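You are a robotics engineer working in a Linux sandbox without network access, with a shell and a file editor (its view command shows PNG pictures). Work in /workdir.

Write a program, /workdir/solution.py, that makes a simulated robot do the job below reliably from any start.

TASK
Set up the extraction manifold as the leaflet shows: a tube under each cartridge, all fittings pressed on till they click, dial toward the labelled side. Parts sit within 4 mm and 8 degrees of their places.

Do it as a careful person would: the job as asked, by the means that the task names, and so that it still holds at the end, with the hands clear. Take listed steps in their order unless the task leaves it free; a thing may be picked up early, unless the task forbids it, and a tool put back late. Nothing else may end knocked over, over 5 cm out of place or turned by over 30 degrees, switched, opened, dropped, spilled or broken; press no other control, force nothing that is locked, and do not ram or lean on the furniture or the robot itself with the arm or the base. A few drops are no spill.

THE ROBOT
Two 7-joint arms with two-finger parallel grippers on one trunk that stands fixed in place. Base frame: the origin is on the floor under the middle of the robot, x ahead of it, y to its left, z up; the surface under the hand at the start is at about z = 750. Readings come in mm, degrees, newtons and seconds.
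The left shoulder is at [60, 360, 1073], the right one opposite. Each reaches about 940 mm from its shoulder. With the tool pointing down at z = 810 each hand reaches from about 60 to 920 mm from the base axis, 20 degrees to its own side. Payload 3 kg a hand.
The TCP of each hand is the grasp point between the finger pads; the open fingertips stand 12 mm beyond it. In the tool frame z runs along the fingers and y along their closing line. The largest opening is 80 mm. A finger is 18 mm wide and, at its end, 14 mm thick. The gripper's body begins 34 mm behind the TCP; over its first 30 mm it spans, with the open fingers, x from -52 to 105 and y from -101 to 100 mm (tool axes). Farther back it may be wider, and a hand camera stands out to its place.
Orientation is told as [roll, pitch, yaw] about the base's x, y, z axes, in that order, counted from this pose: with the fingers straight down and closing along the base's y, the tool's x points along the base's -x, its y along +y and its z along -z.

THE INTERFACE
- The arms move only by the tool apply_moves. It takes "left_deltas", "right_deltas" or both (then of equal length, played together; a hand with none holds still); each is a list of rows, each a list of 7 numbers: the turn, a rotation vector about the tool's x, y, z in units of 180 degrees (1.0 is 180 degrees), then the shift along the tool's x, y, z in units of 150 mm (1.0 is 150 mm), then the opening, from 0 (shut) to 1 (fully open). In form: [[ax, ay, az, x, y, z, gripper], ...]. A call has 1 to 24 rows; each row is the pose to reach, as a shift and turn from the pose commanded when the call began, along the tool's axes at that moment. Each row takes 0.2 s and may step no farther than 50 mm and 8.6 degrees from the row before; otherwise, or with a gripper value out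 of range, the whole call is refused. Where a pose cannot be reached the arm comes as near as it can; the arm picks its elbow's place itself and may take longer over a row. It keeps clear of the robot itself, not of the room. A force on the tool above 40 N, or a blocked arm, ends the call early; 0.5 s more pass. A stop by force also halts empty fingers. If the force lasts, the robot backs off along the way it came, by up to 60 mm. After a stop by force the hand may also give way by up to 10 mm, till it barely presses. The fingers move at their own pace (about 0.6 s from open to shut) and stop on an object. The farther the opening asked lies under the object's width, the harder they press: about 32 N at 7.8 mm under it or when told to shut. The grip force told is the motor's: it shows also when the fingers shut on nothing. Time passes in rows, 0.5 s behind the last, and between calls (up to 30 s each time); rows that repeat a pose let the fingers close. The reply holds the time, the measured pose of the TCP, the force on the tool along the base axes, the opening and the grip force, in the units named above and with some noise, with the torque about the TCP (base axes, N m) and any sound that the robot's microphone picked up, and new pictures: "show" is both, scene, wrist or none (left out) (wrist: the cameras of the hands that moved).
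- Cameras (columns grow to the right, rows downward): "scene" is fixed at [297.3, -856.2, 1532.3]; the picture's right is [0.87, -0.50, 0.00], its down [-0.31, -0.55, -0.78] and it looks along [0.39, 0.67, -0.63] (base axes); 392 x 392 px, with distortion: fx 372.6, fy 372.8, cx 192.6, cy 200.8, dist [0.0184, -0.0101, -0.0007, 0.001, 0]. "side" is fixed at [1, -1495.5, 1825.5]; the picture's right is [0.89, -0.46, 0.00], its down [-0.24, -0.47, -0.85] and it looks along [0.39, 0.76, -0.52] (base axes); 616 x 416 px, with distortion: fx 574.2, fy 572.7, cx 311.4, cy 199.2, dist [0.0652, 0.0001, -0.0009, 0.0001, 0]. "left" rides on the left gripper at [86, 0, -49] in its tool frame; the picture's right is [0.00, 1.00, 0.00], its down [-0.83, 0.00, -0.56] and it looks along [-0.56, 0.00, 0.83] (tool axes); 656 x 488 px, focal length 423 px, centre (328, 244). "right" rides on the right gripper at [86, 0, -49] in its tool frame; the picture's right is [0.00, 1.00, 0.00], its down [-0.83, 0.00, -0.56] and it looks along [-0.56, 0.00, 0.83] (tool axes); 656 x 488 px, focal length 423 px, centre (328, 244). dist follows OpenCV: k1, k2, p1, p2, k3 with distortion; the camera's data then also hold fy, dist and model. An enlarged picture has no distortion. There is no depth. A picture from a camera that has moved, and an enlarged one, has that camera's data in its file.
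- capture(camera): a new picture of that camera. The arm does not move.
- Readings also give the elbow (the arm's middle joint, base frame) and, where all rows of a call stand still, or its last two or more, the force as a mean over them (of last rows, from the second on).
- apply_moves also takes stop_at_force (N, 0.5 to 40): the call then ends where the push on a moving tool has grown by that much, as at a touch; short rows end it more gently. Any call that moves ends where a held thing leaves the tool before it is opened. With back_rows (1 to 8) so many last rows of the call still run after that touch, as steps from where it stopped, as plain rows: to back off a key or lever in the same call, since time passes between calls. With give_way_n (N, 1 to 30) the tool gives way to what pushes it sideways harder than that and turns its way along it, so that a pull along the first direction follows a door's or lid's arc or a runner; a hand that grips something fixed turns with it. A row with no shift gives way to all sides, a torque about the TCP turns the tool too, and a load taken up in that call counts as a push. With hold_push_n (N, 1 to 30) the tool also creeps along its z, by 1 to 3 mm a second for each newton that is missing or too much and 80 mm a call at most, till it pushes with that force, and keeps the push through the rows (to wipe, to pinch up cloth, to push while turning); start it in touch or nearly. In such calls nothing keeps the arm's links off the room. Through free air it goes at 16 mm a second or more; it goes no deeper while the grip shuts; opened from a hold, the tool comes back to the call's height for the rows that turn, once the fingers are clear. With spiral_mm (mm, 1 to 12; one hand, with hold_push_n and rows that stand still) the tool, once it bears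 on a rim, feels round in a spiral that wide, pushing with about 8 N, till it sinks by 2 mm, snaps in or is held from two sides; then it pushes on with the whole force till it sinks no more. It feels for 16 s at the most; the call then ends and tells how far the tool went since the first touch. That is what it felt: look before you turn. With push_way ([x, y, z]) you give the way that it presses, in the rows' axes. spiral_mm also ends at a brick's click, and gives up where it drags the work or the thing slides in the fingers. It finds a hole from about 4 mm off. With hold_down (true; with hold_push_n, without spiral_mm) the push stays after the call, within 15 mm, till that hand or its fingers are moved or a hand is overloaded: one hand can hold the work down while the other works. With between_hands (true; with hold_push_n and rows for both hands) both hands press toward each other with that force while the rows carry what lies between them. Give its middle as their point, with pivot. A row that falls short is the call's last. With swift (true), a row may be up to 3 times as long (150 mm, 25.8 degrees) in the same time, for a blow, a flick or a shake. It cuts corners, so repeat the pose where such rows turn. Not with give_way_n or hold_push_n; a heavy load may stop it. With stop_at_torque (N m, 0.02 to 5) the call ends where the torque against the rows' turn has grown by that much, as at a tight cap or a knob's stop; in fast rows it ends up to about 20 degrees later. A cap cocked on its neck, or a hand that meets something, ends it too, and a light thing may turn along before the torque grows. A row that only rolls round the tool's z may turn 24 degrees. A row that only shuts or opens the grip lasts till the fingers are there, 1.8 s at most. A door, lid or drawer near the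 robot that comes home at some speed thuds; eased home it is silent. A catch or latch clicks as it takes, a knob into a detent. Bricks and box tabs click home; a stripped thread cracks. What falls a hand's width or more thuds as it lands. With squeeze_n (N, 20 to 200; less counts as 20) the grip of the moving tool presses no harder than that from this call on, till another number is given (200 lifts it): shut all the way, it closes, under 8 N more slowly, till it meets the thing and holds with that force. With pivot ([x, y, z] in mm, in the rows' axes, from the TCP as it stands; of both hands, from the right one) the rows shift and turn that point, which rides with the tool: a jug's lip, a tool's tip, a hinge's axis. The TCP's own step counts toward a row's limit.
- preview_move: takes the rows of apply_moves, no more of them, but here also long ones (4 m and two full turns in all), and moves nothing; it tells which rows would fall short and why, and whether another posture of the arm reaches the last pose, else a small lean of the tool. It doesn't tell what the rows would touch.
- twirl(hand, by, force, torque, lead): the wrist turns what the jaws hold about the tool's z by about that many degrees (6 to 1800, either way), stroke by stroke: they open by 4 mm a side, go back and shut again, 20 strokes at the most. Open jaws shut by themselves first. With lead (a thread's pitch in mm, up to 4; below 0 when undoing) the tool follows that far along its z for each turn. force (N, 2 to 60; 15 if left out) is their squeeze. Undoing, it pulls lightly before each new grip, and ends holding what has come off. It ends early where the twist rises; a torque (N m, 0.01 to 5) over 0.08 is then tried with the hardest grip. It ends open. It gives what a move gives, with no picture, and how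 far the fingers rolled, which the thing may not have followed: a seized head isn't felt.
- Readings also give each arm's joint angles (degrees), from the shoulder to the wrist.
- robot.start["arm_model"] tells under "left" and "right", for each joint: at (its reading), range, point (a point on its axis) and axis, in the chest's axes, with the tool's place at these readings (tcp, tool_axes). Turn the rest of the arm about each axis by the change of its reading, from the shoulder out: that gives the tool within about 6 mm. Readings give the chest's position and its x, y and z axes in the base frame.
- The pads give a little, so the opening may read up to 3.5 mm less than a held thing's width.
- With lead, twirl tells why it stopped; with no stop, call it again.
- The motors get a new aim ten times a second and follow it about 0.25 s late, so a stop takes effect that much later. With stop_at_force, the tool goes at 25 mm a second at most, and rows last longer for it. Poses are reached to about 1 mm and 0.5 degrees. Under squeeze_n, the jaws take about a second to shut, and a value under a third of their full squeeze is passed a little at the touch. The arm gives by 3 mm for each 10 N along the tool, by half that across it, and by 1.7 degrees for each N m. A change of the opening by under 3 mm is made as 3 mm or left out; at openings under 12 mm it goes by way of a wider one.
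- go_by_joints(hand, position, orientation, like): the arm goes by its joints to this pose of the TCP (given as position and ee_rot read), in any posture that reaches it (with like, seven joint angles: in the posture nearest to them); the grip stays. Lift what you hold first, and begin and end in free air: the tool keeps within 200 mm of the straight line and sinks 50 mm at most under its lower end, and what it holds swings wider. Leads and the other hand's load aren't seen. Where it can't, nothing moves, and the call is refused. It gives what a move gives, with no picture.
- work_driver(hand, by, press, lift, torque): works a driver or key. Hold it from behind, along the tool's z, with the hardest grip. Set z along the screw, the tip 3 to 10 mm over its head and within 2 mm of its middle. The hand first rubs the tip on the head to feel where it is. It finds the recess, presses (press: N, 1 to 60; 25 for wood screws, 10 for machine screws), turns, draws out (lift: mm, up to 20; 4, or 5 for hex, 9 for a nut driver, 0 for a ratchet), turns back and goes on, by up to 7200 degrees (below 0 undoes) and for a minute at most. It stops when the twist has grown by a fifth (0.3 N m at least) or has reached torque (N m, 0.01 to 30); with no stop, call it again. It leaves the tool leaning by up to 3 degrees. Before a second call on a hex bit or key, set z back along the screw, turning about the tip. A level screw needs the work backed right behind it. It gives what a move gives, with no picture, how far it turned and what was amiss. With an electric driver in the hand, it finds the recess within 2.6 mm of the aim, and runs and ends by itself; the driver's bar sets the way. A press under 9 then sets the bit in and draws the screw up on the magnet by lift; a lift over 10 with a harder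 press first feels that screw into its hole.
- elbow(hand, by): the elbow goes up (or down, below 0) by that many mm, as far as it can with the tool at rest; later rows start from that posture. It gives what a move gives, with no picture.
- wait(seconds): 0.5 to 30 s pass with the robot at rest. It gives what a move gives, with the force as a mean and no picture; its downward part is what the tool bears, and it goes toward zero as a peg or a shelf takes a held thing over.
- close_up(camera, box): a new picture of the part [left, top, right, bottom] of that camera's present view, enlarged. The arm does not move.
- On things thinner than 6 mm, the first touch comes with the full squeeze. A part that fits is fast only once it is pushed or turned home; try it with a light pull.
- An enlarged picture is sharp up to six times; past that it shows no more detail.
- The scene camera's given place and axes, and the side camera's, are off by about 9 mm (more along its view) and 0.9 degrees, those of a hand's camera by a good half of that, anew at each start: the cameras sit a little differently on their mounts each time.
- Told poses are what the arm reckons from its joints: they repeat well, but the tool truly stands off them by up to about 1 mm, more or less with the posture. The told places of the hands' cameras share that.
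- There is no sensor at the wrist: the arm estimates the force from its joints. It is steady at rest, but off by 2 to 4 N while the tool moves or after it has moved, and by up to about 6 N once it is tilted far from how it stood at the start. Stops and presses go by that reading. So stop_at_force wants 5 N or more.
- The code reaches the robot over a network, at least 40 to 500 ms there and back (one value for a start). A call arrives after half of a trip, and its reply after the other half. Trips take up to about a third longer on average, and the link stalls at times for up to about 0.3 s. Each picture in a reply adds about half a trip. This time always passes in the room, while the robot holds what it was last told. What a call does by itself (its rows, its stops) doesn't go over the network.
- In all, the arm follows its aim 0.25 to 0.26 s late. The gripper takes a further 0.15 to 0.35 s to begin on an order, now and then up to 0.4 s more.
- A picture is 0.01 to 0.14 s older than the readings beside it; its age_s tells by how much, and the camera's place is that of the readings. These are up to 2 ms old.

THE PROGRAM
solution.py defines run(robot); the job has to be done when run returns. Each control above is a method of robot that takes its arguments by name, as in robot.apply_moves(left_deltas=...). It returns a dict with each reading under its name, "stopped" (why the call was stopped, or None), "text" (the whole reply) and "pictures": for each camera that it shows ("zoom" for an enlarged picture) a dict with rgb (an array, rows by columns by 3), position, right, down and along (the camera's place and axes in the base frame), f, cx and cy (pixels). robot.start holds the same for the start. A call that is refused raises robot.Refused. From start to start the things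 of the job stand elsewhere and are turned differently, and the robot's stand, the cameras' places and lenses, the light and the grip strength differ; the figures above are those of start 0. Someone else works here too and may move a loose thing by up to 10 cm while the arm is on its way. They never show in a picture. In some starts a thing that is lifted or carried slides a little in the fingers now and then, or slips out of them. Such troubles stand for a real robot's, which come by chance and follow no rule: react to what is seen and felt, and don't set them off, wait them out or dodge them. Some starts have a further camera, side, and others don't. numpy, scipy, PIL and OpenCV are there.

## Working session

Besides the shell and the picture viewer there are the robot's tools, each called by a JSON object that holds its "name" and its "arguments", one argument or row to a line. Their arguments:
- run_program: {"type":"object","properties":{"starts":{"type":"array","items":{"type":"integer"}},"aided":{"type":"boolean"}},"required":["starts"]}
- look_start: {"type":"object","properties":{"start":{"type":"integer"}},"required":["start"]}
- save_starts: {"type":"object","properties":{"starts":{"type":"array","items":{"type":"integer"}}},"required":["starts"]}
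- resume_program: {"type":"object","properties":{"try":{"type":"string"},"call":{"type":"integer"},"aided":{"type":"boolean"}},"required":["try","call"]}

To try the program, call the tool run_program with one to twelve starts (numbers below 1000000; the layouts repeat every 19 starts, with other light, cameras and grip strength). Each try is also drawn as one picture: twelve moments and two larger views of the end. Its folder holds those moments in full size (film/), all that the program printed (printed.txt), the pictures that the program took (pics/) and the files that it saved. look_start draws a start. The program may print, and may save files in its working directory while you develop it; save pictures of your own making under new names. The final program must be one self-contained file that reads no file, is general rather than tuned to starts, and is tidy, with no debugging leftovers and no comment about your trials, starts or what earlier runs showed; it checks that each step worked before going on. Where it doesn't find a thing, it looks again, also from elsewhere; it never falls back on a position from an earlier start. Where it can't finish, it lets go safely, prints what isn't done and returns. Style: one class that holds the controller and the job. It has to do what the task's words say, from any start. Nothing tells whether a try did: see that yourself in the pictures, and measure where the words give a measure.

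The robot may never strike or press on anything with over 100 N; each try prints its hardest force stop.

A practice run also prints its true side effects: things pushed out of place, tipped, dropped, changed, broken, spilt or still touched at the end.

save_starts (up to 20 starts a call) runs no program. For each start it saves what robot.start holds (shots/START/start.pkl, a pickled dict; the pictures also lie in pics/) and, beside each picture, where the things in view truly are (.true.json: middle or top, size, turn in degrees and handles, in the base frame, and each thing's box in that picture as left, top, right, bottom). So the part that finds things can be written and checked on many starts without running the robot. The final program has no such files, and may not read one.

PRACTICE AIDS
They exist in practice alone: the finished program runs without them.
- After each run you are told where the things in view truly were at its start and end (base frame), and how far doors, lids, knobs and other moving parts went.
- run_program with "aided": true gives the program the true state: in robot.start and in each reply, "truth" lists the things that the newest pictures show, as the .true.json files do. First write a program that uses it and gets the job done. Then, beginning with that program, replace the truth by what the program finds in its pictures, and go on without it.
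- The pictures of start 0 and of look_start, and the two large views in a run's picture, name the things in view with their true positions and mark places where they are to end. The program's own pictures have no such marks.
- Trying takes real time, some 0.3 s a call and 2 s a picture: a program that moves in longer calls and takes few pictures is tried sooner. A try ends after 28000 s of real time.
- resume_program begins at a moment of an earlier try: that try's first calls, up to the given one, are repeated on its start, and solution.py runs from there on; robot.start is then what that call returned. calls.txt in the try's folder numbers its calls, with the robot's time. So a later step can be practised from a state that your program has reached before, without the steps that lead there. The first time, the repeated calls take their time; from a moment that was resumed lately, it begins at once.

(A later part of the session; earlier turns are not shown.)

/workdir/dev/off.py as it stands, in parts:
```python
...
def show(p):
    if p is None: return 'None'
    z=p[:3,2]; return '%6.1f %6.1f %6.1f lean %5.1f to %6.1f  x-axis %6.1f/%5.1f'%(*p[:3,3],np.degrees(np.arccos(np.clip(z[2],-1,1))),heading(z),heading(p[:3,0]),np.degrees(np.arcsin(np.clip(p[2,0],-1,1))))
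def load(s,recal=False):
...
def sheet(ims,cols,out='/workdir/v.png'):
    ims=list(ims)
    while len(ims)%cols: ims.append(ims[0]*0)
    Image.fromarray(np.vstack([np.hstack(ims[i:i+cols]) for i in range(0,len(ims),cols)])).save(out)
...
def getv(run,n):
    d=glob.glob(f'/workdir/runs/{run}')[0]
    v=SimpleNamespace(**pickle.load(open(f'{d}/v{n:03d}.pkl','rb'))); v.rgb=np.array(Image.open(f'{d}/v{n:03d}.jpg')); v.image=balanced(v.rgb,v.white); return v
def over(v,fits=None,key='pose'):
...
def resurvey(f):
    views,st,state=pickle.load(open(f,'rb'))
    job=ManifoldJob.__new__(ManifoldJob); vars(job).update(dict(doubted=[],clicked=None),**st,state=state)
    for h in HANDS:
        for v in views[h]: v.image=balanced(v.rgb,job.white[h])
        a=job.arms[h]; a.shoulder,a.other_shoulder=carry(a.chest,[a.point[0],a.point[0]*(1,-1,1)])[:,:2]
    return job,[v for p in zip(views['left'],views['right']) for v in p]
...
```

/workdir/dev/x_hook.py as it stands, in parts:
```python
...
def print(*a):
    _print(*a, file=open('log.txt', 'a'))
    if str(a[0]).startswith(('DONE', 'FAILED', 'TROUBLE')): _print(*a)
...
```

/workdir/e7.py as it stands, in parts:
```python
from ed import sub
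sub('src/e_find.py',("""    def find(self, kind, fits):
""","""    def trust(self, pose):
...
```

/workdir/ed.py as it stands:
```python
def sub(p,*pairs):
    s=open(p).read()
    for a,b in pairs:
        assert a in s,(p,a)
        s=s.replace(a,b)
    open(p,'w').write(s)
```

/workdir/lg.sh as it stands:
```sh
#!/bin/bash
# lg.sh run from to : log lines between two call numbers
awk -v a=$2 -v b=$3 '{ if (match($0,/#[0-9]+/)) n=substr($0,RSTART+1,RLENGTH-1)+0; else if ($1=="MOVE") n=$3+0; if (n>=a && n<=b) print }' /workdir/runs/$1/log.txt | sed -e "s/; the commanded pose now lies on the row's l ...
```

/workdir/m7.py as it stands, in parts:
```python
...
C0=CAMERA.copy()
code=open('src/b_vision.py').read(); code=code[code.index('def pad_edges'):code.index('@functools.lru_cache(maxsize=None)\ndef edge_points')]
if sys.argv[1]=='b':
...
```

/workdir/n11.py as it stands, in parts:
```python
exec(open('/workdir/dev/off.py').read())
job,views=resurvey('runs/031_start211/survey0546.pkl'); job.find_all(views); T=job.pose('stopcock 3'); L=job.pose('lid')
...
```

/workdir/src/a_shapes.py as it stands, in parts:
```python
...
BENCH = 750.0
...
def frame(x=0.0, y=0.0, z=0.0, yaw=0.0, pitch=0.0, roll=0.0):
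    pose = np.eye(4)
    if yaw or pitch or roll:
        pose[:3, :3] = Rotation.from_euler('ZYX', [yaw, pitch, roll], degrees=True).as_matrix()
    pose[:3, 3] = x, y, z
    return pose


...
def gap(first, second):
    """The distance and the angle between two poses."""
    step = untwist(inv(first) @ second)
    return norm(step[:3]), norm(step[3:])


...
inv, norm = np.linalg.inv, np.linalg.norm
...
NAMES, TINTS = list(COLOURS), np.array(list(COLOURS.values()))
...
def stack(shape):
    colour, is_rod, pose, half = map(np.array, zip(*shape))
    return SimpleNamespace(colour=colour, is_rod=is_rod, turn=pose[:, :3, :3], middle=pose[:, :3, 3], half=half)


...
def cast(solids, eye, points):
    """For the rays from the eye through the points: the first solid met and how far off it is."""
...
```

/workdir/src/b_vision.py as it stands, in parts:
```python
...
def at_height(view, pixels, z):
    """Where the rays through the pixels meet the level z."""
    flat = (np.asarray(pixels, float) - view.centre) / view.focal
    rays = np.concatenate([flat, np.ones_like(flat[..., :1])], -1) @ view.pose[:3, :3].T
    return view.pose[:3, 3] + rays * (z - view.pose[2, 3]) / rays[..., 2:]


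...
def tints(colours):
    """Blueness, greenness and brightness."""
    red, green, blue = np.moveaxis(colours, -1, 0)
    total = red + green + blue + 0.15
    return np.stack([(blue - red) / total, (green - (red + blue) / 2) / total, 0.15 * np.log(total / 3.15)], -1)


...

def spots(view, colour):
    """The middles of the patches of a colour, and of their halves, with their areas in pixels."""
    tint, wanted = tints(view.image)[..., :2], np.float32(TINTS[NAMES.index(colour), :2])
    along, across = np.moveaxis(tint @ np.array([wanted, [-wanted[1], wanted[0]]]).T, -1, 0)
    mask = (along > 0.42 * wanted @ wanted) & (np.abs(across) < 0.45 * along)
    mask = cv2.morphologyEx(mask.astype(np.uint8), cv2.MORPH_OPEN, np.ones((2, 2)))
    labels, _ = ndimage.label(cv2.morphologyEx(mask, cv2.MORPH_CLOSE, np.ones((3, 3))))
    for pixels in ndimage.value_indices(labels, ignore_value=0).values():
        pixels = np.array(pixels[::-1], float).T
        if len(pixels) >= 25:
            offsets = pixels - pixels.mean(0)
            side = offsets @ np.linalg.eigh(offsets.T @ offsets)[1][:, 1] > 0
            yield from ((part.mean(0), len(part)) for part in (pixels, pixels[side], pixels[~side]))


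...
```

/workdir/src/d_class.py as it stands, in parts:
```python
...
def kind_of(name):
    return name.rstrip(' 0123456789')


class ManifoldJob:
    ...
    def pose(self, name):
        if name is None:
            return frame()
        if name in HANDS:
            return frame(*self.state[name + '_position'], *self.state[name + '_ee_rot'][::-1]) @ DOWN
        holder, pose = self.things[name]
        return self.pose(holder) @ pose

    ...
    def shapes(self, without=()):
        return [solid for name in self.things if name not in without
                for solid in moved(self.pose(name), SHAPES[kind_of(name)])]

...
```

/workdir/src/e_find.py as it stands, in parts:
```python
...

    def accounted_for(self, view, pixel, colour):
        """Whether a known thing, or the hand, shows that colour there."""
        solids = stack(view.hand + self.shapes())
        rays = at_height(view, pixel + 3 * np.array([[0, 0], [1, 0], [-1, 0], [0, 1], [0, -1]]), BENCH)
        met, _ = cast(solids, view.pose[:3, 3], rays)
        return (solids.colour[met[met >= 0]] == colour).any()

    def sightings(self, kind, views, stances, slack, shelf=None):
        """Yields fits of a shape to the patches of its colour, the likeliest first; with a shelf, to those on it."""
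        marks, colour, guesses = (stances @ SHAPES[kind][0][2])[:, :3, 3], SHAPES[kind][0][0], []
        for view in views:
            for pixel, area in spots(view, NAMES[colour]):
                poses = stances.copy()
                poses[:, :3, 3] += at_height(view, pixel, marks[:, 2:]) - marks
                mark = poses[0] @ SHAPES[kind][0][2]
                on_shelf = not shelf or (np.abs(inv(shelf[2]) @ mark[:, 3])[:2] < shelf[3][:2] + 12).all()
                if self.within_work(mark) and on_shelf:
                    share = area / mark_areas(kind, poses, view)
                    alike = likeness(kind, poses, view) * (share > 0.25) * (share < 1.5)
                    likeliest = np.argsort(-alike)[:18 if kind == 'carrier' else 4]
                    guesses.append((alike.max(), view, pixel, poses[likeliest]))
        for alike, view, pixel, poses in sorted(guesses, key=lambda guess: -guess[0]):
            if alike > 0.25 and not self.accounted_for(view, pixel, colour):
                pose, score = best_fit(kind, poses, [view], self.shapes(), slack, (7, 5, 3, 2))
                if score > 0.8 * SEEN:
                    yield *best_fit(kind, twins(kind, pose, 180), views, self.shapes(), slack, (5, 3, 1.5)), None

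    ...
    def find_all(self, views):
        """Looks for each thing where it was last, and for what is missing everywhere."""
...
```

View /workdir/v.png

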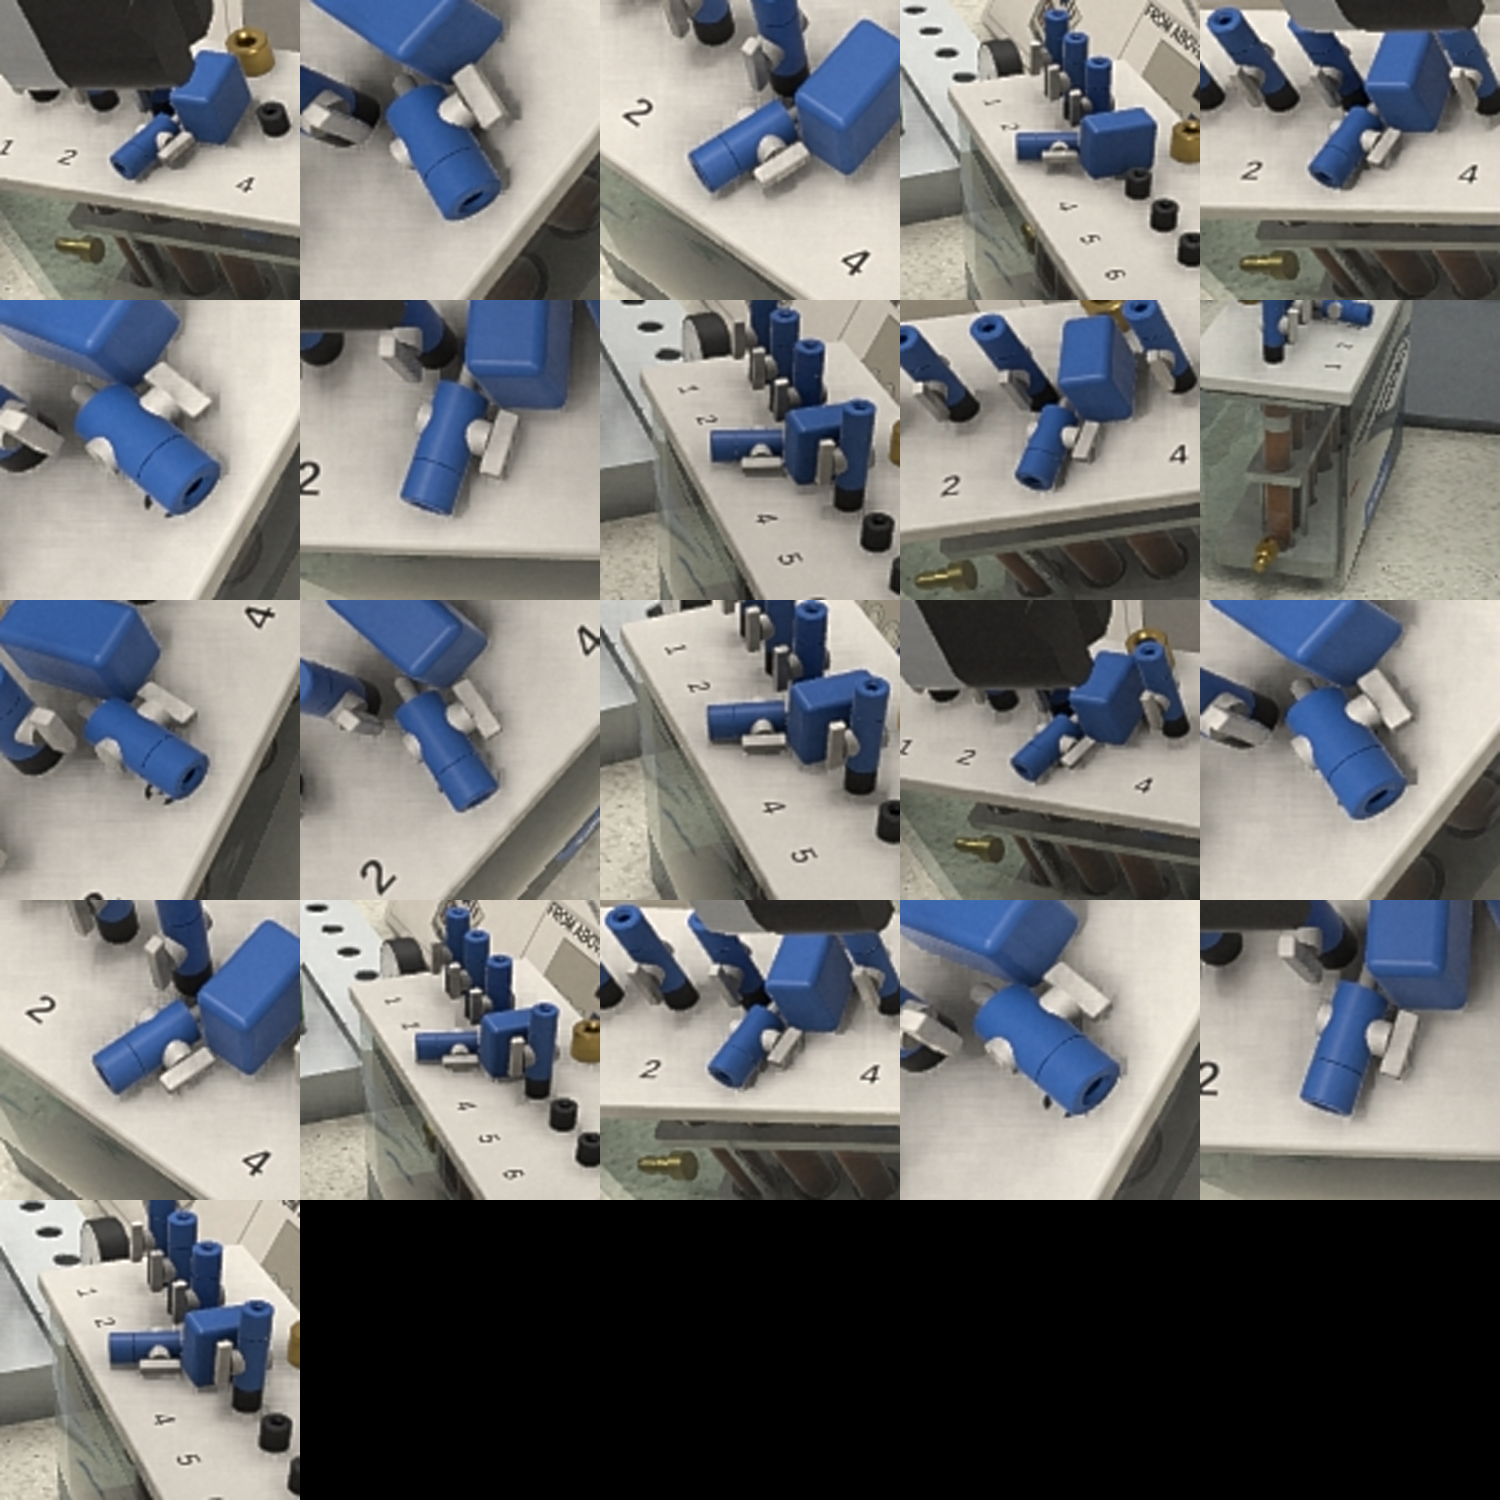

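```bash
cd /workdir && export OMP_NUM_THREADS=1 && rm -rf src_031 && cp -r src src_031 && cat dev/off.py | head -60; python - <<'E'
from ed import sub
sub('src/b_vision.py',
('''def spots(view, colour):
    """The middles of the patches of a colour, and of their halves, with their areas in pixels."""
    tint, wanted = tints(view.image)[..., :2], np.float32(TINTS[NAMES.index(colour), :2])
    along, across = np.moveaxis(tint @ np.array([wanted, [-wanted[1], wanted[0]]]).T, -1, 0)
    mask = (along > 0.42 * wanted @ wanted) & (np.abs(across) < 0.45 * along)
    mask = cv2.morphologyEx(mask.astype(np.uint8), cv2.MORPH_OPEN, np.ones((2, 2)))
''','''def accounted_for(view, pixels, colour, known):
    """Whether one of the known solids shows that colour at each of the pixels."""
    solids = stack(view.hand + known)
    met, _ = cast(solids, view.pose[:3, 3], at_height(view, pixels, BENCH))
    return (met >= 0) & (solids.colour[met] == colour)


def spots(view, colour, known):
    """The middles of the unknown patches of a colour, and of their halves, with their areas in pixels."""
    tint, wanted = tints(view.image)[..., :2], np.float32(TINTS[colour, :2])
    along, across = np.moveaxis(tint @ np.array([wanted, [-wanted[1], wanted[0]]]).T, -1, 0)
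    mask = (along > 0.42 * wanted @ wanted) & (np.abs(across) < 0.45 * along)
    explained = mask.copy()
    explained[mask] = accounted_for(view, np.argwhere(mask)[:, ::-1], colour, known)
    mask &= ~ndimage.binary_dilation(explained, iterations=3)
    mask = cv2.morphologyEx(mask.astype(np.uint8), cv2.MORPH_OPEN, np.ones((2, 2)))
'''))
sub('src/e_find.py',
('''    def accounted_for(self, view, pixel, colour):
        """Whether a known thing, or the hand, shows that colour there."""
        solids = stack(view.hand + self.shapes())
        rays = at_height(view, pixel + 3 * np.array([[0, 0], [1, 0], [-1, 0], [0, 1], [0, -1]]), BENCH)
        met, _ = cast(solids, view.pose[:3, 3], rays)
        return (solids.colour[met[met >= 0]] == colour).any()

''',''),
('spots(view, NAMES[colour]):','spots(view, colour, self.shapes()):'),
('''            if alike > 0.25 and not self.accounted_for(view, pixel, colour):
''','''            around = pixel + 3 * np.array([[0, 0], [1, 0], [-1, 0], [0, 1], [0, -1]])
            if alike > 0.25 and not accounted_for(view, around, colour, self.shapes()).any():
'''))
E
grep -n "spots(\|accounted_for" src/*.py dev/*.py
```

```text
import pickle,time,sys,glob,json,os,re
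from PIL import Image
import numpy as np
np.set_printoptions(suppress=True,precision=2,linewidth=200)
exec(''.join(open(f).read() for f in sorted(glob.glob('/workdir/src/*.py'))))
def show(p):
    if p is None: return 'None'
    z=p[:3,2]; return '%6.1f %6.1f %6.1f lean %5.1f to %6.1f  x-axis %6.1f/%5.1f'%(*p[:3,3],np.degrees(np.arccos(np.clip(z[2],-1,1))),heading(z),heading(p[:3,0]),np.degrees(np.arcsin(np.clip(p[2,0],-1,1))))
def load(s,recal=False):
    views,st,last,m=pickle.load(open(f'/workdir/dev/sv{s}.pkl','rb'))
    job=ManifoldJob(SimpleNamespace(start=st)); job.state=last
    for h in HANDS:
        job.white[h]=np.median(views[h][0].rgb.reshape(-1,3),0)+1
        for v in views[h]: v.image=balanced(v.rgb,job.white[h])
        if recal: m[h]=camera_mount(views[h])
        job.mount[h]=m[h]
    if recal:
        pickle.dump(({h:[SimpleNamespace(**{k:x for k,x in vars(v).items() if k not in('image','tints','classes')}) for v in views[h]] for h in HANDS},st,last,m),open(f'/workdir/dev/sv{s}.pkl','wb'))
    return job,[v for p in zip(views['left'],views['right']) for v in p]
def draw(job,v,names=None,sc=1):
    im=cv2.resize(v.rgb,None,fx=sc,fy=sc,interpolation=cv2.INTER_CUBIC)
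    for n in names or job.things:
        P,N,ch=outline(kind_of(n),job.pose(n),v,v.hand+job.shapes([n]))
        for u,c in zip(project(v,P),ch): cv2.circle(im,tuple(np.round(((u+.5)*sc-.5)*8).astype(int).tolist()),6,(255,0,255) if c.any() else (255,255,0),-1,cv2.LINE_AA,3)
    return im[::-1,::-1]
def sheet(ims,cols,out='/workdir/v.png'):
    ims=list(ims)
    while len(ims)%cols: ims.append(ims[0]*0)
    Image.fromarray(np.vstack([np.hstack(ims[i:i+cols]) for i in range(0,len(ims),cols)])).save(out)
def truth(s):
    return [t for t in json.load(open(f'/workdir/shots/{s%19}/pics/000_scene.true.json'))['things']]
def detail(kind,pose,v,others,reach=1,size=(490,365),pad=12):
    P,N,ch=outline(kind,pose,v,v.hand+others)
    if not len(P): return np.zeros((size[1],size[0],3),np.uint8)
    sh,cl,px=edge_shifts(v,P,N,ch,reach)
    U=project(v,P); U2=project(v,P+sh[:,None]*N)
    lo,hi=U.min(0)-pad,U.max(0)+pad; sc=min(size[0]/(hi-lo)[0],size[1]/(hi-lo)[1]); o=(lo+hi)/2-np.array(size)/2/sc
    im=cv2.warpAffine(v.rgb,np.array([[sc,0,-o[0]*sc],[0,sc,-o[1]*sc]]),size,flags=cv2.INTER_CUBIC)
    for u,u2,c,k in zip(U,U2,cl,ch):
        col=(0,255,0) if c>0.3 else (255,255,0) if c>0.1 else (255,0,0)
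        a,b=[tuple(np.round((w-o)*sc*8).astype(int).tolist()) for w in (u,u2)]
        cv2.line(im,a,b,col,1,cv2.LINE_AA,3); cv2.circle(im,a,12 if k.any() else 6,col,-1,cv2.LINE_AA,3)
    return np.ascontiguousarray(im[::-1,::-1])
KN={'glass manifold tank':('tank',(0,11.5,61)),'white tube carrier':('carrier',(0,0,51)),'white manifold lid':('lid',(0,0,21)),'amber test tube':('tube',(0,0,50)),'blue stopcock':('stopcock',(-4,0,18.5)),'green sorbent cartridge':('cartridge',(0,0,38.2))}
def getv(run,n):
    d=glob.glob(f'/workdir/runs/{run}')[0]
    v=SimpleNamespace(**pickle.load(open(f'{d}/v{n:03d}.pkl','rb'))); v.rgb=np.array(Image.open(f'{d}/v{n:03d}.jpg')); v.image=balanced(v.rgb,v.white); return v
def over(v,fits=None,key='pose'):
    im=v.rgb.copy()
    for f in fits or v.fits:
        P,N,ch=outline(f['kind'],f[key],v,v.hand+f['others'])
        if not len(P): continue
        sh,cl,px=edge_shifts(v,P,N,ch,1.5)
        for u,u2,c,k in zip(project(v,P),project(v,P+sh[:,None]*N),cl,ch):
            col=(0,255,0) if c>0.3 else (255,255,0) if c>0.1 else (255,0,0)
            a,b=[tuple(np.round(w*8).astype(int).tolist()) for w in (u,u2)]
            cv2.line(im,a,b,col,1,cv2.LINE_AA,3); cv2.circle(im,a,10 if k.any() else 5,col,-1,cv2.LINE_AA,3)
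    return np.ascontiguousarray(im[::-1,::-1])
def tl(T):
    y,p,r=Rotation.from_matrix((T@DOWN)[:3,:3]).as_euler('ZYX',degrees=True); return '%.0f/%.0f'%(y,p)+('r%.0f'%r if abs(r)>8 else '')
src/b_vision.py:264:def accounted_for(view, pixels, colour, known):
src/b_vision.py:271:def spots(view, colour, known):
src/b_vision.py:277:    explained[mask] = accounted_for(view, np.argwhere(mask)[:, ::-1], colour, known)
src/e_find.py:40:            for pixel, area in spots(view, colour, self.shapes()):
src/e_find.py:52:            if alike > 0.25 and not accounted_for(view, around, colour, self.shapes()).any():
```

```bash
cd /workdir && export OMP_NUM_THREADS=1 && python - <<'E'
from ed import sub
sub('src/b_vision.py',
('''    explained = mask.copy()
    explained[mask] = accounted_for(view, np.argwhere(mask)[:, ::-1], colour, known)
    mask &= ~ndimage.binary_dilation(explained, iterations=3)
    mask = cv2.morphologyEx(mask.astype(np.uint8), cv2.MORPH_OPEN, np.ones((2, 2)))
''','''    explained, some = np.zeros_like(mask), 3 * np.argwhere(mask[::3, ::3])
    explained[tuple(some.T)] = accounted_for(view, some[:, ::-1], colour, known)
    mask &= ~ndimage.maximum_filter(explained, 7)
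    mask = cv2.morphologyEx(mask.astype(np.uint8), cv2.MORPH_OPEN, np.ones((2, 2)))
'''))
E
sed -n 60,100p dev/off.py
cat > n12.py <<'E'
import sys
SRC=sys.argv[1]
exec(open('/workdir/dev/off.py').read().replace('/workdir/src/','/workdir/%s/'%SRC))
out={}
for f in sorted(sum((glob.glob(f'runs/{p}/survey*.pkl') for p in sys.argv[2:]),[])):
    try: job,views=resurvey(f)
    except Exception as e: continue
    t0=time.process_time(); job.find_all(views)
    out[f]=({n:job.pose(n) for n in job.things},time.process_time()-t0)
    pickle.dump(out,open(f'/tmp/n12_{SRC}.pkl','wb'))
E
ls runs/0{28,29,30,31}_*/survey*.pkl | wc -l
(python n12.py src '031_*' '030_*' '029_*' '028_*' > /tmp/a.txt 2>&1 &) ; timeout 570 python n12.py src_031 '031_*' '030_*' '029_*' '028_*' > /tmp/b.txt 2>&1; cat /tmp/a.txt /tmp/b.txt
```

```text
    y,p,r=Rotation.from_matrix((T@DOWN)[:3,:3]).as_euler('ZYX',degrees=True); return '%.0f/%.0f'%(y,p)+('r%.0f'%r if abs(r)>8 else '')
def mk(s):
    job=ManifoldJob(SimpleNamespace(start=pickle.load(open(f'/workdir/dev/sv{s}.pkl','rb'))[1])); job.things=pickle.load(open(f'/workdir/dev/th{s}.pkl','rb')); return job
def built(s,upto):
    job=mk(s)
    for step in range(upto):
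        kind,host,seat,depth=STEPS[step]; host=job.placed.get(host,host)
        n=[n for n in job.things if kind_of(n)==kind and n not in job.placed.values()][0]
        job.things[n]=(host,seat); job.placed[step]=n
    return job
def why(job,name,tool,opening):
    o=[]
    for h in HANDS:
        j,r=postures(job.arms[h],tool[None]); o.append('%s%d'%(h[0],r[0]))
    for gi,g in enumerate(hand_balls(opening)):
        for n in job.things:
            if n==name: continue
            r=room_around(tool,g,stack(moved(job.pose(n),SHAPES[kind_of(n)])),9)
            rb=room_around(tool,g,stack(moved(frame(5000),SHAPES['plug'])),9)
            if r<4 and r<rb: o.append('g%d:%s %.1f'%(gi,n,r))
        if rb<4: o.append('g%d:bench %.1f'%(gi,rb))
    return tl(tool)+' '+' '.join(o)
def resurvey(f):
    views,st,state=pickle.load(open(f,'rb'))
    job=ManifoldJob.__new__(ManifoldJob); vars(job).update(dict(doubted=[],clicked=None),**st,state=state)
    for h in HANDS:
        for v in views[h]: v.image=balanced(v.rgb,job.white[h])
        a=job.arms[h]; a.shoulder,a.other_shoulder=carry(a.chest,[a.point[0],a.point[0]*(1,-1,1)])[:,:2]
    return job,[v for p in zip(views['left'],views['right']) for v in p]
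def count(job,k): return sum(kind_of(n)==k for n in job.things)
80
```

```bash
cd /workdir && export OMP_NUM_THREADS=1 && sleep 20; pgrep -f n12.py; cat > n13.py <<'E'
exec(open('/workdir/dev/off.py').read())
A=pickle.load(open(f'/tmp/n12_{sys.argv[1]}.pkl','rb')); B=pickle.load(open('/tmp/n12_src.pkl','rb'))
ks=[k for k in A if k in B]; print(len(A),len(B),'time',np.mean([A[k][1] for k in ks]),np.mean([B[k][1] for k in ks]),max(A[k][1] for k in ks),max(B[k][1] for k in ks))
for k in ks:
    a,b=A[k][0],B[k][0]; R=inv(b['rack']) if 'rack' in b else frame()
    for tag,x,y in (('old',a,b),('new',b,a)):
        for n,p in x.items():
            if not any(kind_of(m)==kind_of(n) and gap(p,q)[0]<3 and (p[:3,2]@q[:3,2]>0.98) for m,q in y.items()): print(k[5:],tag,'only',n,show(R@p))
E
python n13.py src_031
```

```text
80 80 time 5.114261021174999 5.210942093249998 13.559871303999984 14.173544855999992
031_start211/survey0289.pkl old only stopcock 3   58.3 -854.7    6.1 lean  90.1 to    1.7  x-axis   91.7/  8.7
031_start211/survey0289.pkl new only stopcock 3  104.2 -207.5  138.0 lean  89.3 to  159.8  x-axis   69.9/ -8.9
031_start211/survey0418.pkl new only stopcock 3  107.7 -208.2  137.7 lean  89.8 to  161.6  x-axis   71.6/ -5.4
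031_start211/survey0474.pkl new only stopcock 3  106.1 -208.2  138.2 lean  90.2 to  164.1  x-axis   74.1/ 11.0
031_start211/survey0492.pkl new only stopcock 3  106.2 -207.9  137.9 lean  89.7 to  164.4  x-axis   74.3/ 11.6
031_start211/survey0510.pkl new only stopcock 3  106.8 -207.8  137.2 lean  89.9 to  164.1  x-axis   74.1/ 11.3
031_start211/survey0528.pkl new only stopcock 3  107.0 -208.0  138.1 lean  90.2 to  164.1  x-axis   74.2/ 10.9
```

```bash
cd /workdir && export OMP_NUM_THREADS=1 && W=170 ./lg.sh 031_start203 16 26 | grep -v joints; echo; W=170 ./lg.sh 031_start206 354 365 | grep -v joints;  W=170 ./lg.sh 031_start206 366 400 | grep -E "MOVE|fit"; echo; W=170 ./lg.sh 031_start210 455 500 | grep -v joints; echo;  W=170 ./lg.sh 031_start211 339 358 | grep -v joints
```

```text
 #16 t30 l n18 sw p[ 248.2 658.8 1102. ] F[ 1.7 0.6 -0.1] o79.9 g0 
 found {'tube': 5, 'cartridge': 5, 'stopcock': 5, 'plug': 1, 'gauge': 1, 'rack': 1, 'tank': 1, 'lid': 1, 'carrier': 1}
MOVE call 16 t30 step 0: stopcock 5 right 26/-0>-164/-0 to rack [-101.6 263.9 6. ] cost 3.2 
 #17 t32 r n2 sw p[ 476. -280. 1018.] F[ 0.1 -0.9 0.6] o28.5 g0 
 #18 t34 r go_by n0 p[ 554.4 -176.6 1017.7] F[-0.1 -0.6 0. ] o28.5 g0 
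 #19 t36 r n5 sw p[ 554.8 -177. 823.4] F[ 0.2 -0.6 1.2] o28.5 g0 
 fit v20 stopcock 0.84 d[-0.2 0.5 -0. ] r[-1.8 -1.7 -0.3]
 #21 t38 r n3 p[ 553.6 -176.2 786.8] F[-1.6 -0.2 1.4] o28.5 g0 
 #22 t40 r n5 {F10} p[ 552.9 -176. 763.6] F[-0.2 -0.6 0.5] o28.5 g0 
 #23 t41 r n1 p[ 552.9 -176.1 763.7] F[ 0.5 -0.3 1.1] o0.0 g25 
 #24 t42 r n1 p[ 552.9 -176.1 763.7] F[ 0.6 -0.5 1. ] o28.9 g0 
 #25 t43 r n3 p[ 553.5 -175.6 822.2] F[ 0.1 -0.4 -0.2] o28.9 g0 
TROUBLE step 0 call 25 the stopcock was missed
 #26 t48 r n20 sw p[ 249.2 -679. 1099.7] F[ 0.4 -1. -0.2] o28.9 g0 

 #354 t558 r n2 p[ 619.3 -284.5 934.4] F[-0.7 0.8 3.2] o10.8 g41 
 fit v355 stopcock 0.75 d[-0. -0.2 0.2] r[-0.2 -0. -0. ]
 fit v355 lid 0.76 d[ 0.4 -0.1 0.3] r[ 0. -0. 0.]
 #356 t563 r n24 {F24} p[ 619.8 -284.5 922.6] F[-0.7 0.8 1.8] o10.8 g41 stopped in row 21: FORCE {'heard': 'snap'}
 #357 t565 r n1 p[ 619.6 -284.6 921.4] F[0.2 0.6 0.5] o33.8 g0 
 #358 t566 r n4 p[ 620.1 -285.2 967.3] F[ 0.5 2.3 -0.4] o33.8 g0 
 fit v359 stopcock 0.80 d[ 0.2 -0.6 0.7] r[-0.1 0.1 -1.4]
MOVE call 359 t566 step 11: stopcock 2 right 85/-0>85/-0 to rack [-78.1 202.3 6. ] cost 1.7 
 #360 t572 r n15 sw p[499.8 197.8 822.3] F[ 1.2 1.3 -0.9] o21.9 g0 
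 fit v361 stopcock 0.86 d[0.3 1.1 0.2] r[ 0.2 -2.1 -0.3]
 #362 t573 r n3 p[499.4 198.5 788.4] F[1.1 1.1 0.4] o21.9 g0 
 #363 t575 r n5 {F10} p[499.1 198.7 766.4] F[-1. 0.1 7.6] o21.9 g0 {'T': [-0.2, -0.13, 0.05]}
 #364 t576 r n3 p[498.6 198. 819.1] F[0.7 1.3 0.6] o21.9 g0 
TROUBLE step 11 call 364 the hand met something on its way to the stopcock
 #365 t582 r n24 sw p[ 304.6 -675.1 1098. ] F[0.7 0.9 0.2] o21.9 g0 
MOVE call 381 t603 step 11: stopcock 2 right 84/20>84/20 to rack [-77.5 202.3 6. ] cost 2.0 
 fit v385 stopcock 0.83 d[ 0.2 0.3 -0. ] r[ 0.1 1.5 -0. ]
 fit v393 stopcock 0.83 d[ 0.5 -1.1 -0.1] r[ 0.1 2. -0.8]
MOVE call 393 t622 step 11: stopcock 2 left -97/51>-18/-39 to rack [0. 0. 5.] cost 1.3 
 fit v396 stopcock 0.81 d[-1. 0.1 -0.1] r[-0.1 0. 0. ]

 #455 t801 r n1 p[ 758.2 -365.4 922.7] F[2.4 0.3 2. ] o10.4 g36 
 #456 t803 r n1 p[ 757.9 -365.2 923.1] F[-0.4 -0.4 0.3] o32.4 g0 
 #457 t804 r n4 p[ 758. -365.6 967.9] F[ 0.3 -1.1 -1.4] o32.4 g0 
 fit v458 stopcock 0.88 d[ 0.2 -0.1 1. ] r[-0.1 -0. 0.9]
MOVE call 458 t804 step 12: plug 1 right -98/51>0/-39 to rack [0. 0. 5.] cost 1.7 
 #459 t806 r n3 sw p[ 758.2 -364.5 1073.7] F[ 0.2 -2.3 -0.2] o21.6 g0 
 #460 t811 r go_by n0 p[ 583.8 -378.6 1073.4] F[ 0. 0. -1.4] o21.6 g0 
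 #461 t813 r n7 sw p[ 584.5 -375.7 802.7] F[-1.2 -1. 0.3] o21.6 g0 
 fit v462 plug 0.78 d[-0.3 -1.4 0. ] r[ 0.1 -0. -0.2]
 #463 t815 r n3 p[ 586.8 -352.9 781.6] F[-2. -2.5 0.4] o21.6 g0 
 #464 t817 r n5 {F10} p[ 589.8 -332.8 765.6] F[-1.9 -3.2 1.1] o21.6 g0 
 #465 t818 r n1 p[ 589.8 -332.7 765.5] F[-2.1 -3. 1.3] o10.8 g35 
 #466 t822 r n7 sw p[ 590.2 -332.8 895.3] F[ 0.7 -2.4 -1.4] o10.8 g36 
 #467 t823 r go_by n0 p[ 665.6 -278.6 939.8] F[-1.1 -2. -2.6] o10.8 g36 
 #468 t825 r go_by n0 p[ 650.3 -223.9 895.1] F[-0.4 -2.7 -0.4] o10.8 g36 
 #469 t827 r go_by n0 p[ 636.6 -169.7 805.5] F[ 0.1 -3.2 1.5] o10.8 g36 
 #470 t828 r go_by n0 p[ 652.1 -114.9 834.1] F[ 0.2 -1. 0. ] o10.8 g37 
 #471 t829 r n1 sw p[ 652.5 -116.4 834.4] F[ 0.1 -0.4 0.1] o10.8 g36 
 fit v472 plug 0.79 d[ 0.6 -0.2 0.1] r[-0.4 -1. 0.4]
 fit v472 rack 0.43 d[ 1.3 -1.6 0.1] r[-0. 0. -0.]
 #473 t831 r n5 p[ 653. -117.2 793.5] F[-0.2 -1.4 2.8] o10.8 g36 
 fit v474 plug 0.82 d[ 0.3 0.1 -0.4] r[ 0.2 -0. -0.2]
 fit v474 rack 0.47 d[ 1.4 -2.2 0.2] r[-0. 0. -0.]
 #475 t833 r n3 p[ 653.3 -117.8 785.6] F[-0.3 -0.6 2. ] o10.8 g36 
 #476 t834 r n1 p[ 653.6 -117.5 782. ] F[-0.1 -0.5 3.2] o10.8 g36 
 #477 t835 r n1 p[ 653.3 -117.5 781. ] F[-0.1 -0.5 1. ] o33.8 g0 
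 #478 t836 r n4 p[ 653. -117.3 825.8] F[ 0.8 -0.2 -1.2] o33.8 g0 
 fit v479 plug 0.84 d[ 1.3 -2. 1. ] r[-0. -0.1 0. ]
MOVE call 479 t836 step 12: plug 1 right 0/-0>61/-0 to lid [ 0. -81. 20.] cost 0.4 
 #480 t840 r n7 sw p[ 653.9 -117.1 1066.9] F[ 0.1 0.1 -1.5] o22.0 g0 
 #481 t843 r go_by n0 p[ 662.9 -118. 1065.8] F[ 0.6 -0.8 -0.1] o22.0 g0 
 #482 t845 r n6 sw p[ 662.7 -116.4 838.5] F[-0.1 -0.8 -0.2] o22.0 g0 
 fit v483 plug 0.84 d[ 0.2 0.7 -0.3] r[ 0.1 -0.2 0.1]
 #484 t847 r n3 p[ 663.1 -116.7 804.8] F[ 0. -0.4 0.6] o22.0 g0 
 #485 t848 r n5 {F10} p[ 663.5 -117.3 778.9] F[2.1 0. 2.6] o22.0 g0 
 #486 t850 r n1 p[ 663.4 -117.2 778.9] F[1.9 0. 2.6] o11.2 g36 
 #487 t856 r n24 sw p[ 758.5 -394. 931.5] F[-0.2 0. 1.5] o11.2 g36 
 fit v488 plug 0.70 d[-0. 0.3 0.1] r[ 0.5 -0.2 0. ]
 fit v488 lid 0.76 d[0.9 0.8 0.1] r[ 0. -0. -0.1]
 #489 t857 r n2 p[ 758.8 -392.6 917.9] F[ 1.4 -0.4 1.1] o11.2 g36 
 fit v490 plug 0.68 d[0.3 0.1 0.5] r[ 0.3 -0.4 -0.1]
 fit v490 lid 0.81 d[1. 0.8 0.2] r[ 0. -0. -0.2]
 #491 t862 r n24 {F24} p[ 760.9 -392.1 912.3] F[ 1.2 -0.9 1.4] o11.2 g36 stopped in row 16: FORCE 
 #492 t862 r n1 p[ 757.8 -392.8 929. ] F[ 0.3 -1.5 -0.8] o11.2 g36 
TROUBLE step 12 call 492 the plug does not go in
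 #493 t863 r n1 p[ 757.9 -392.6 929.2] F[ 0.7 -1.6 -0.3] o11.2 g36 
 #494 t869 r n22 sw p[ 663.9 -114.4 831.4] F[ 0.5 -2.2 1.1] o11.2 g36 
 fit v495 plug 0.67 d[-0.1 0. -0.2] r[0. 0.1 0. ]
 fit v495 rack 0.75 d[ 0.9 -1.9 -0.1] r[-0. 0. -0.1]
 #496 t871 r n5 p[ 663.1 -117.4 790.3] F[-0.6 -1. 1.2] o11.2 g36 
 fit v497 plug 0.65 d[ 0. -0.2 -0.4] r[-0.1 -0.1 -0.1]
 fit v497 rack 0.78 d[ 1. -1.9 -0.3] r[-0. -0. -0.1]
 #498 t873 r n3 p[ 663.4 -117.7 782.8] F[1.8 0. 3.1] o11.2 g36 
 #499 t874 r n1 p[ 663.1 -117.7 778.6] F[-0.6 -0.3 4.9] o11.2 g36 {'T': [-0.04, -0.15, 0.13]}
 #500 t874 r n1 p[ 663.1 -117.7 778.6] F[-0.2 -0.1 3.3] o11.2 g36 

MOVE call 339 t578 step 10: stopcock 2 left 60/20>-1/20 to rack [-79.9 112.4 6. ] cost 4.2 
 #340 t584 r n18 sw p[ 250.3 -680.3 1098.3] F[-1.5 0.9 -3. ] o33.8 g0 
 #341 t588 l n18 sw p[678.2 264.6 821.8] F[-2. 1.4 -0.4] o46.9 g0 
 fit v342 stopcock 0.83 d[-0.6 -1.2 -0. ] r[ 2.5 -1.5 -0.5]
 #343 t590 l n3 p[670.8 253. 788.9] F[-0.7 1.1 1. ] o46.9 g0 
 #344 t592 l n5 {F10} p[667.3 245.5 765.2] F[-1.2 -0.3 1.1] o46.9 g0 
 #345 t594 l n1 p[667.5 245.1 765.2] F[-1.8 0.3 1.2] o36.3 g33 
 #346 t598 l n19 sw p[482. 77.7 783.4] F[1.1 0.8 0.3] o36.3 g33 
 #347 t600 l n4 {F8} p[482.1 78.2 765.3] F[-1.2 -0.3 1. ] o36.3 g32 
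 #348 t601 l n1 p[482.2 78.2 765.4] F[-1.1 -0.1 0.8] o59.2 g0 
 #349 t603 l n4 p[482.5 78.5 810.4] F[-0.4 -0.7 -0.6] o59.2 g0 
 fit v350 stopcock 0.52 d[ -0.4 -44.6 -0. ] r[-175.4 1.8 39.9]
MOVE call 350 t603 step 10: stopcock 2 left 89/51>-12/-39 to rack [0. 0. 5.] cost 1.5 
 #351 t606 l n7 sw p[ 483. 78.3 1073.6] F[-0.4 -0.1 -1.5] o22.3 g0 
 #352 t608 l go_by n0 p[ 482.6 132.9 1073.6] F[-1.1 -0.5 -0.7] o22.3 g0 
 #353 t610 l n7 sw p[483.9 133.4 802.8] F[-1.2 -0.3 1. ] o22.3 g0 
 fit v354 stopcock 0.50 d[ 1.2 -1.3 -0. ] r[ 0.1 1.1 -0.1]
 #355 t612 l n3 p[484.1 105. 780.9] F[-2. 2. -0.7] o22.3 g0 
 #356 t614 l n5 {F10} p[483.1 85.3 765.5] F[-1.5 1.4 -1.4] o22.3 g0 
 #357 t615 l n1 p[483.1 85.4 765.5] F[-1.4 1.3 -1.3] o10.3 g33 
 #358 t617 l n3 sw p[483.4 85. 805.3] F[ 0. -0.4 -0.2] o10.3 g33 
```

```bash
cd /workdir && export OMP_NUM_THREADS=1 && cat > n14.py <<'E'
exec(open('/workdir/dev/off.py').read())
sheet([over(getv(r,n)) for r,n in (('031_start211',350),('031_start211',354),('031_start203',20),('031_start206',361),('031_start210',490),('031_start211',366))],3)
E
python n14.py;  W=170 ./lg.sh 031_start203 26 50 | grep -E "MOVE|fit|found"; W=170 ./lg.sh 031_start210 500 540 | grep -E "MOVE|fit|found|F24"
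```

```text
 found {'tube': 5, 'cartridge': 5, 'stopcock': 5, 'plug': 1, 'gauge': 1, 'rack': 1, 'tank': 1, 'lid': 1, 'carrier': 1}
MOVE call 42 t78 step 0: stopcock 5 left -151/46>-3/-44 to rack [0. 0. 5.] cost 2.7 
 fit v49 stopcock 0.82 d[-0.2 0. 0. ] r[-0.2 -0.2 -0.4]
 fit v503 plug 0.86 d[ 0.8 -1.9 -0.1] r[ 0. -0.3 -0.1]
 found {'tube': 5, 'cartridge': 5, 'stopcock': 5, 'plug': 1, 'gauge': 1, 'rack': 1, 'tank': 1, 'lid': 1, 'carrier': 1}
MOVE call 517 t903 step 12: plug 1 right 0/-0>90/0 to lid [ 0. -81. 20.] cost 0.4 
 fit v519 plug 0.86 d[ 0. 0.2 -0.3] r[ 0. -0.2 0. ]
 fit v525 plug 0.65 d[ 0.1 0.2 -0.3] r[ 0.6 -0. -0. ]
 fit v525 lid 0.86 d[-0.7 0.3 0.1] r[0. 0. 0.]
 fit v527 plug 0.66 d[-0.5 0.5 1.1] r[0.9 0.3 0.2]
 fit v527 lid 0.87 d[-0.7 0.3 0.1] r[ 0. 0. -0.]
 #528 t927 r n24 {F24} p[ 760.6 -392.2 907. ] F[ 0. -1.7 4. ] o11.2 g36 stopped in row 21: FORCE {'heard': 'snap', 'T': [0.07, 0.08, 0.09]}
 fit v531 plug 0.87 d[-0. -0. -0.3] r[0.2 0.1 0. ]
MOVE call 531 t930 step 13: cartridge 1 right 135/-0>58/0 to stopcock 5 [ 0. 0. 29.] cost 0.2 
 fit v535 cartridge 0.90 d[-0.5 -1.2 -0.1] r[0.1 0.2 0.1]
 fit v541 cartridge 0.77 d[ 0.1 0. -0.8] r[ 0.1 -0. -0. ]
 fit v541 stopcock 0.81 d[-0.5 0.7 0. ] r[-0. -0. -0.6]
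```

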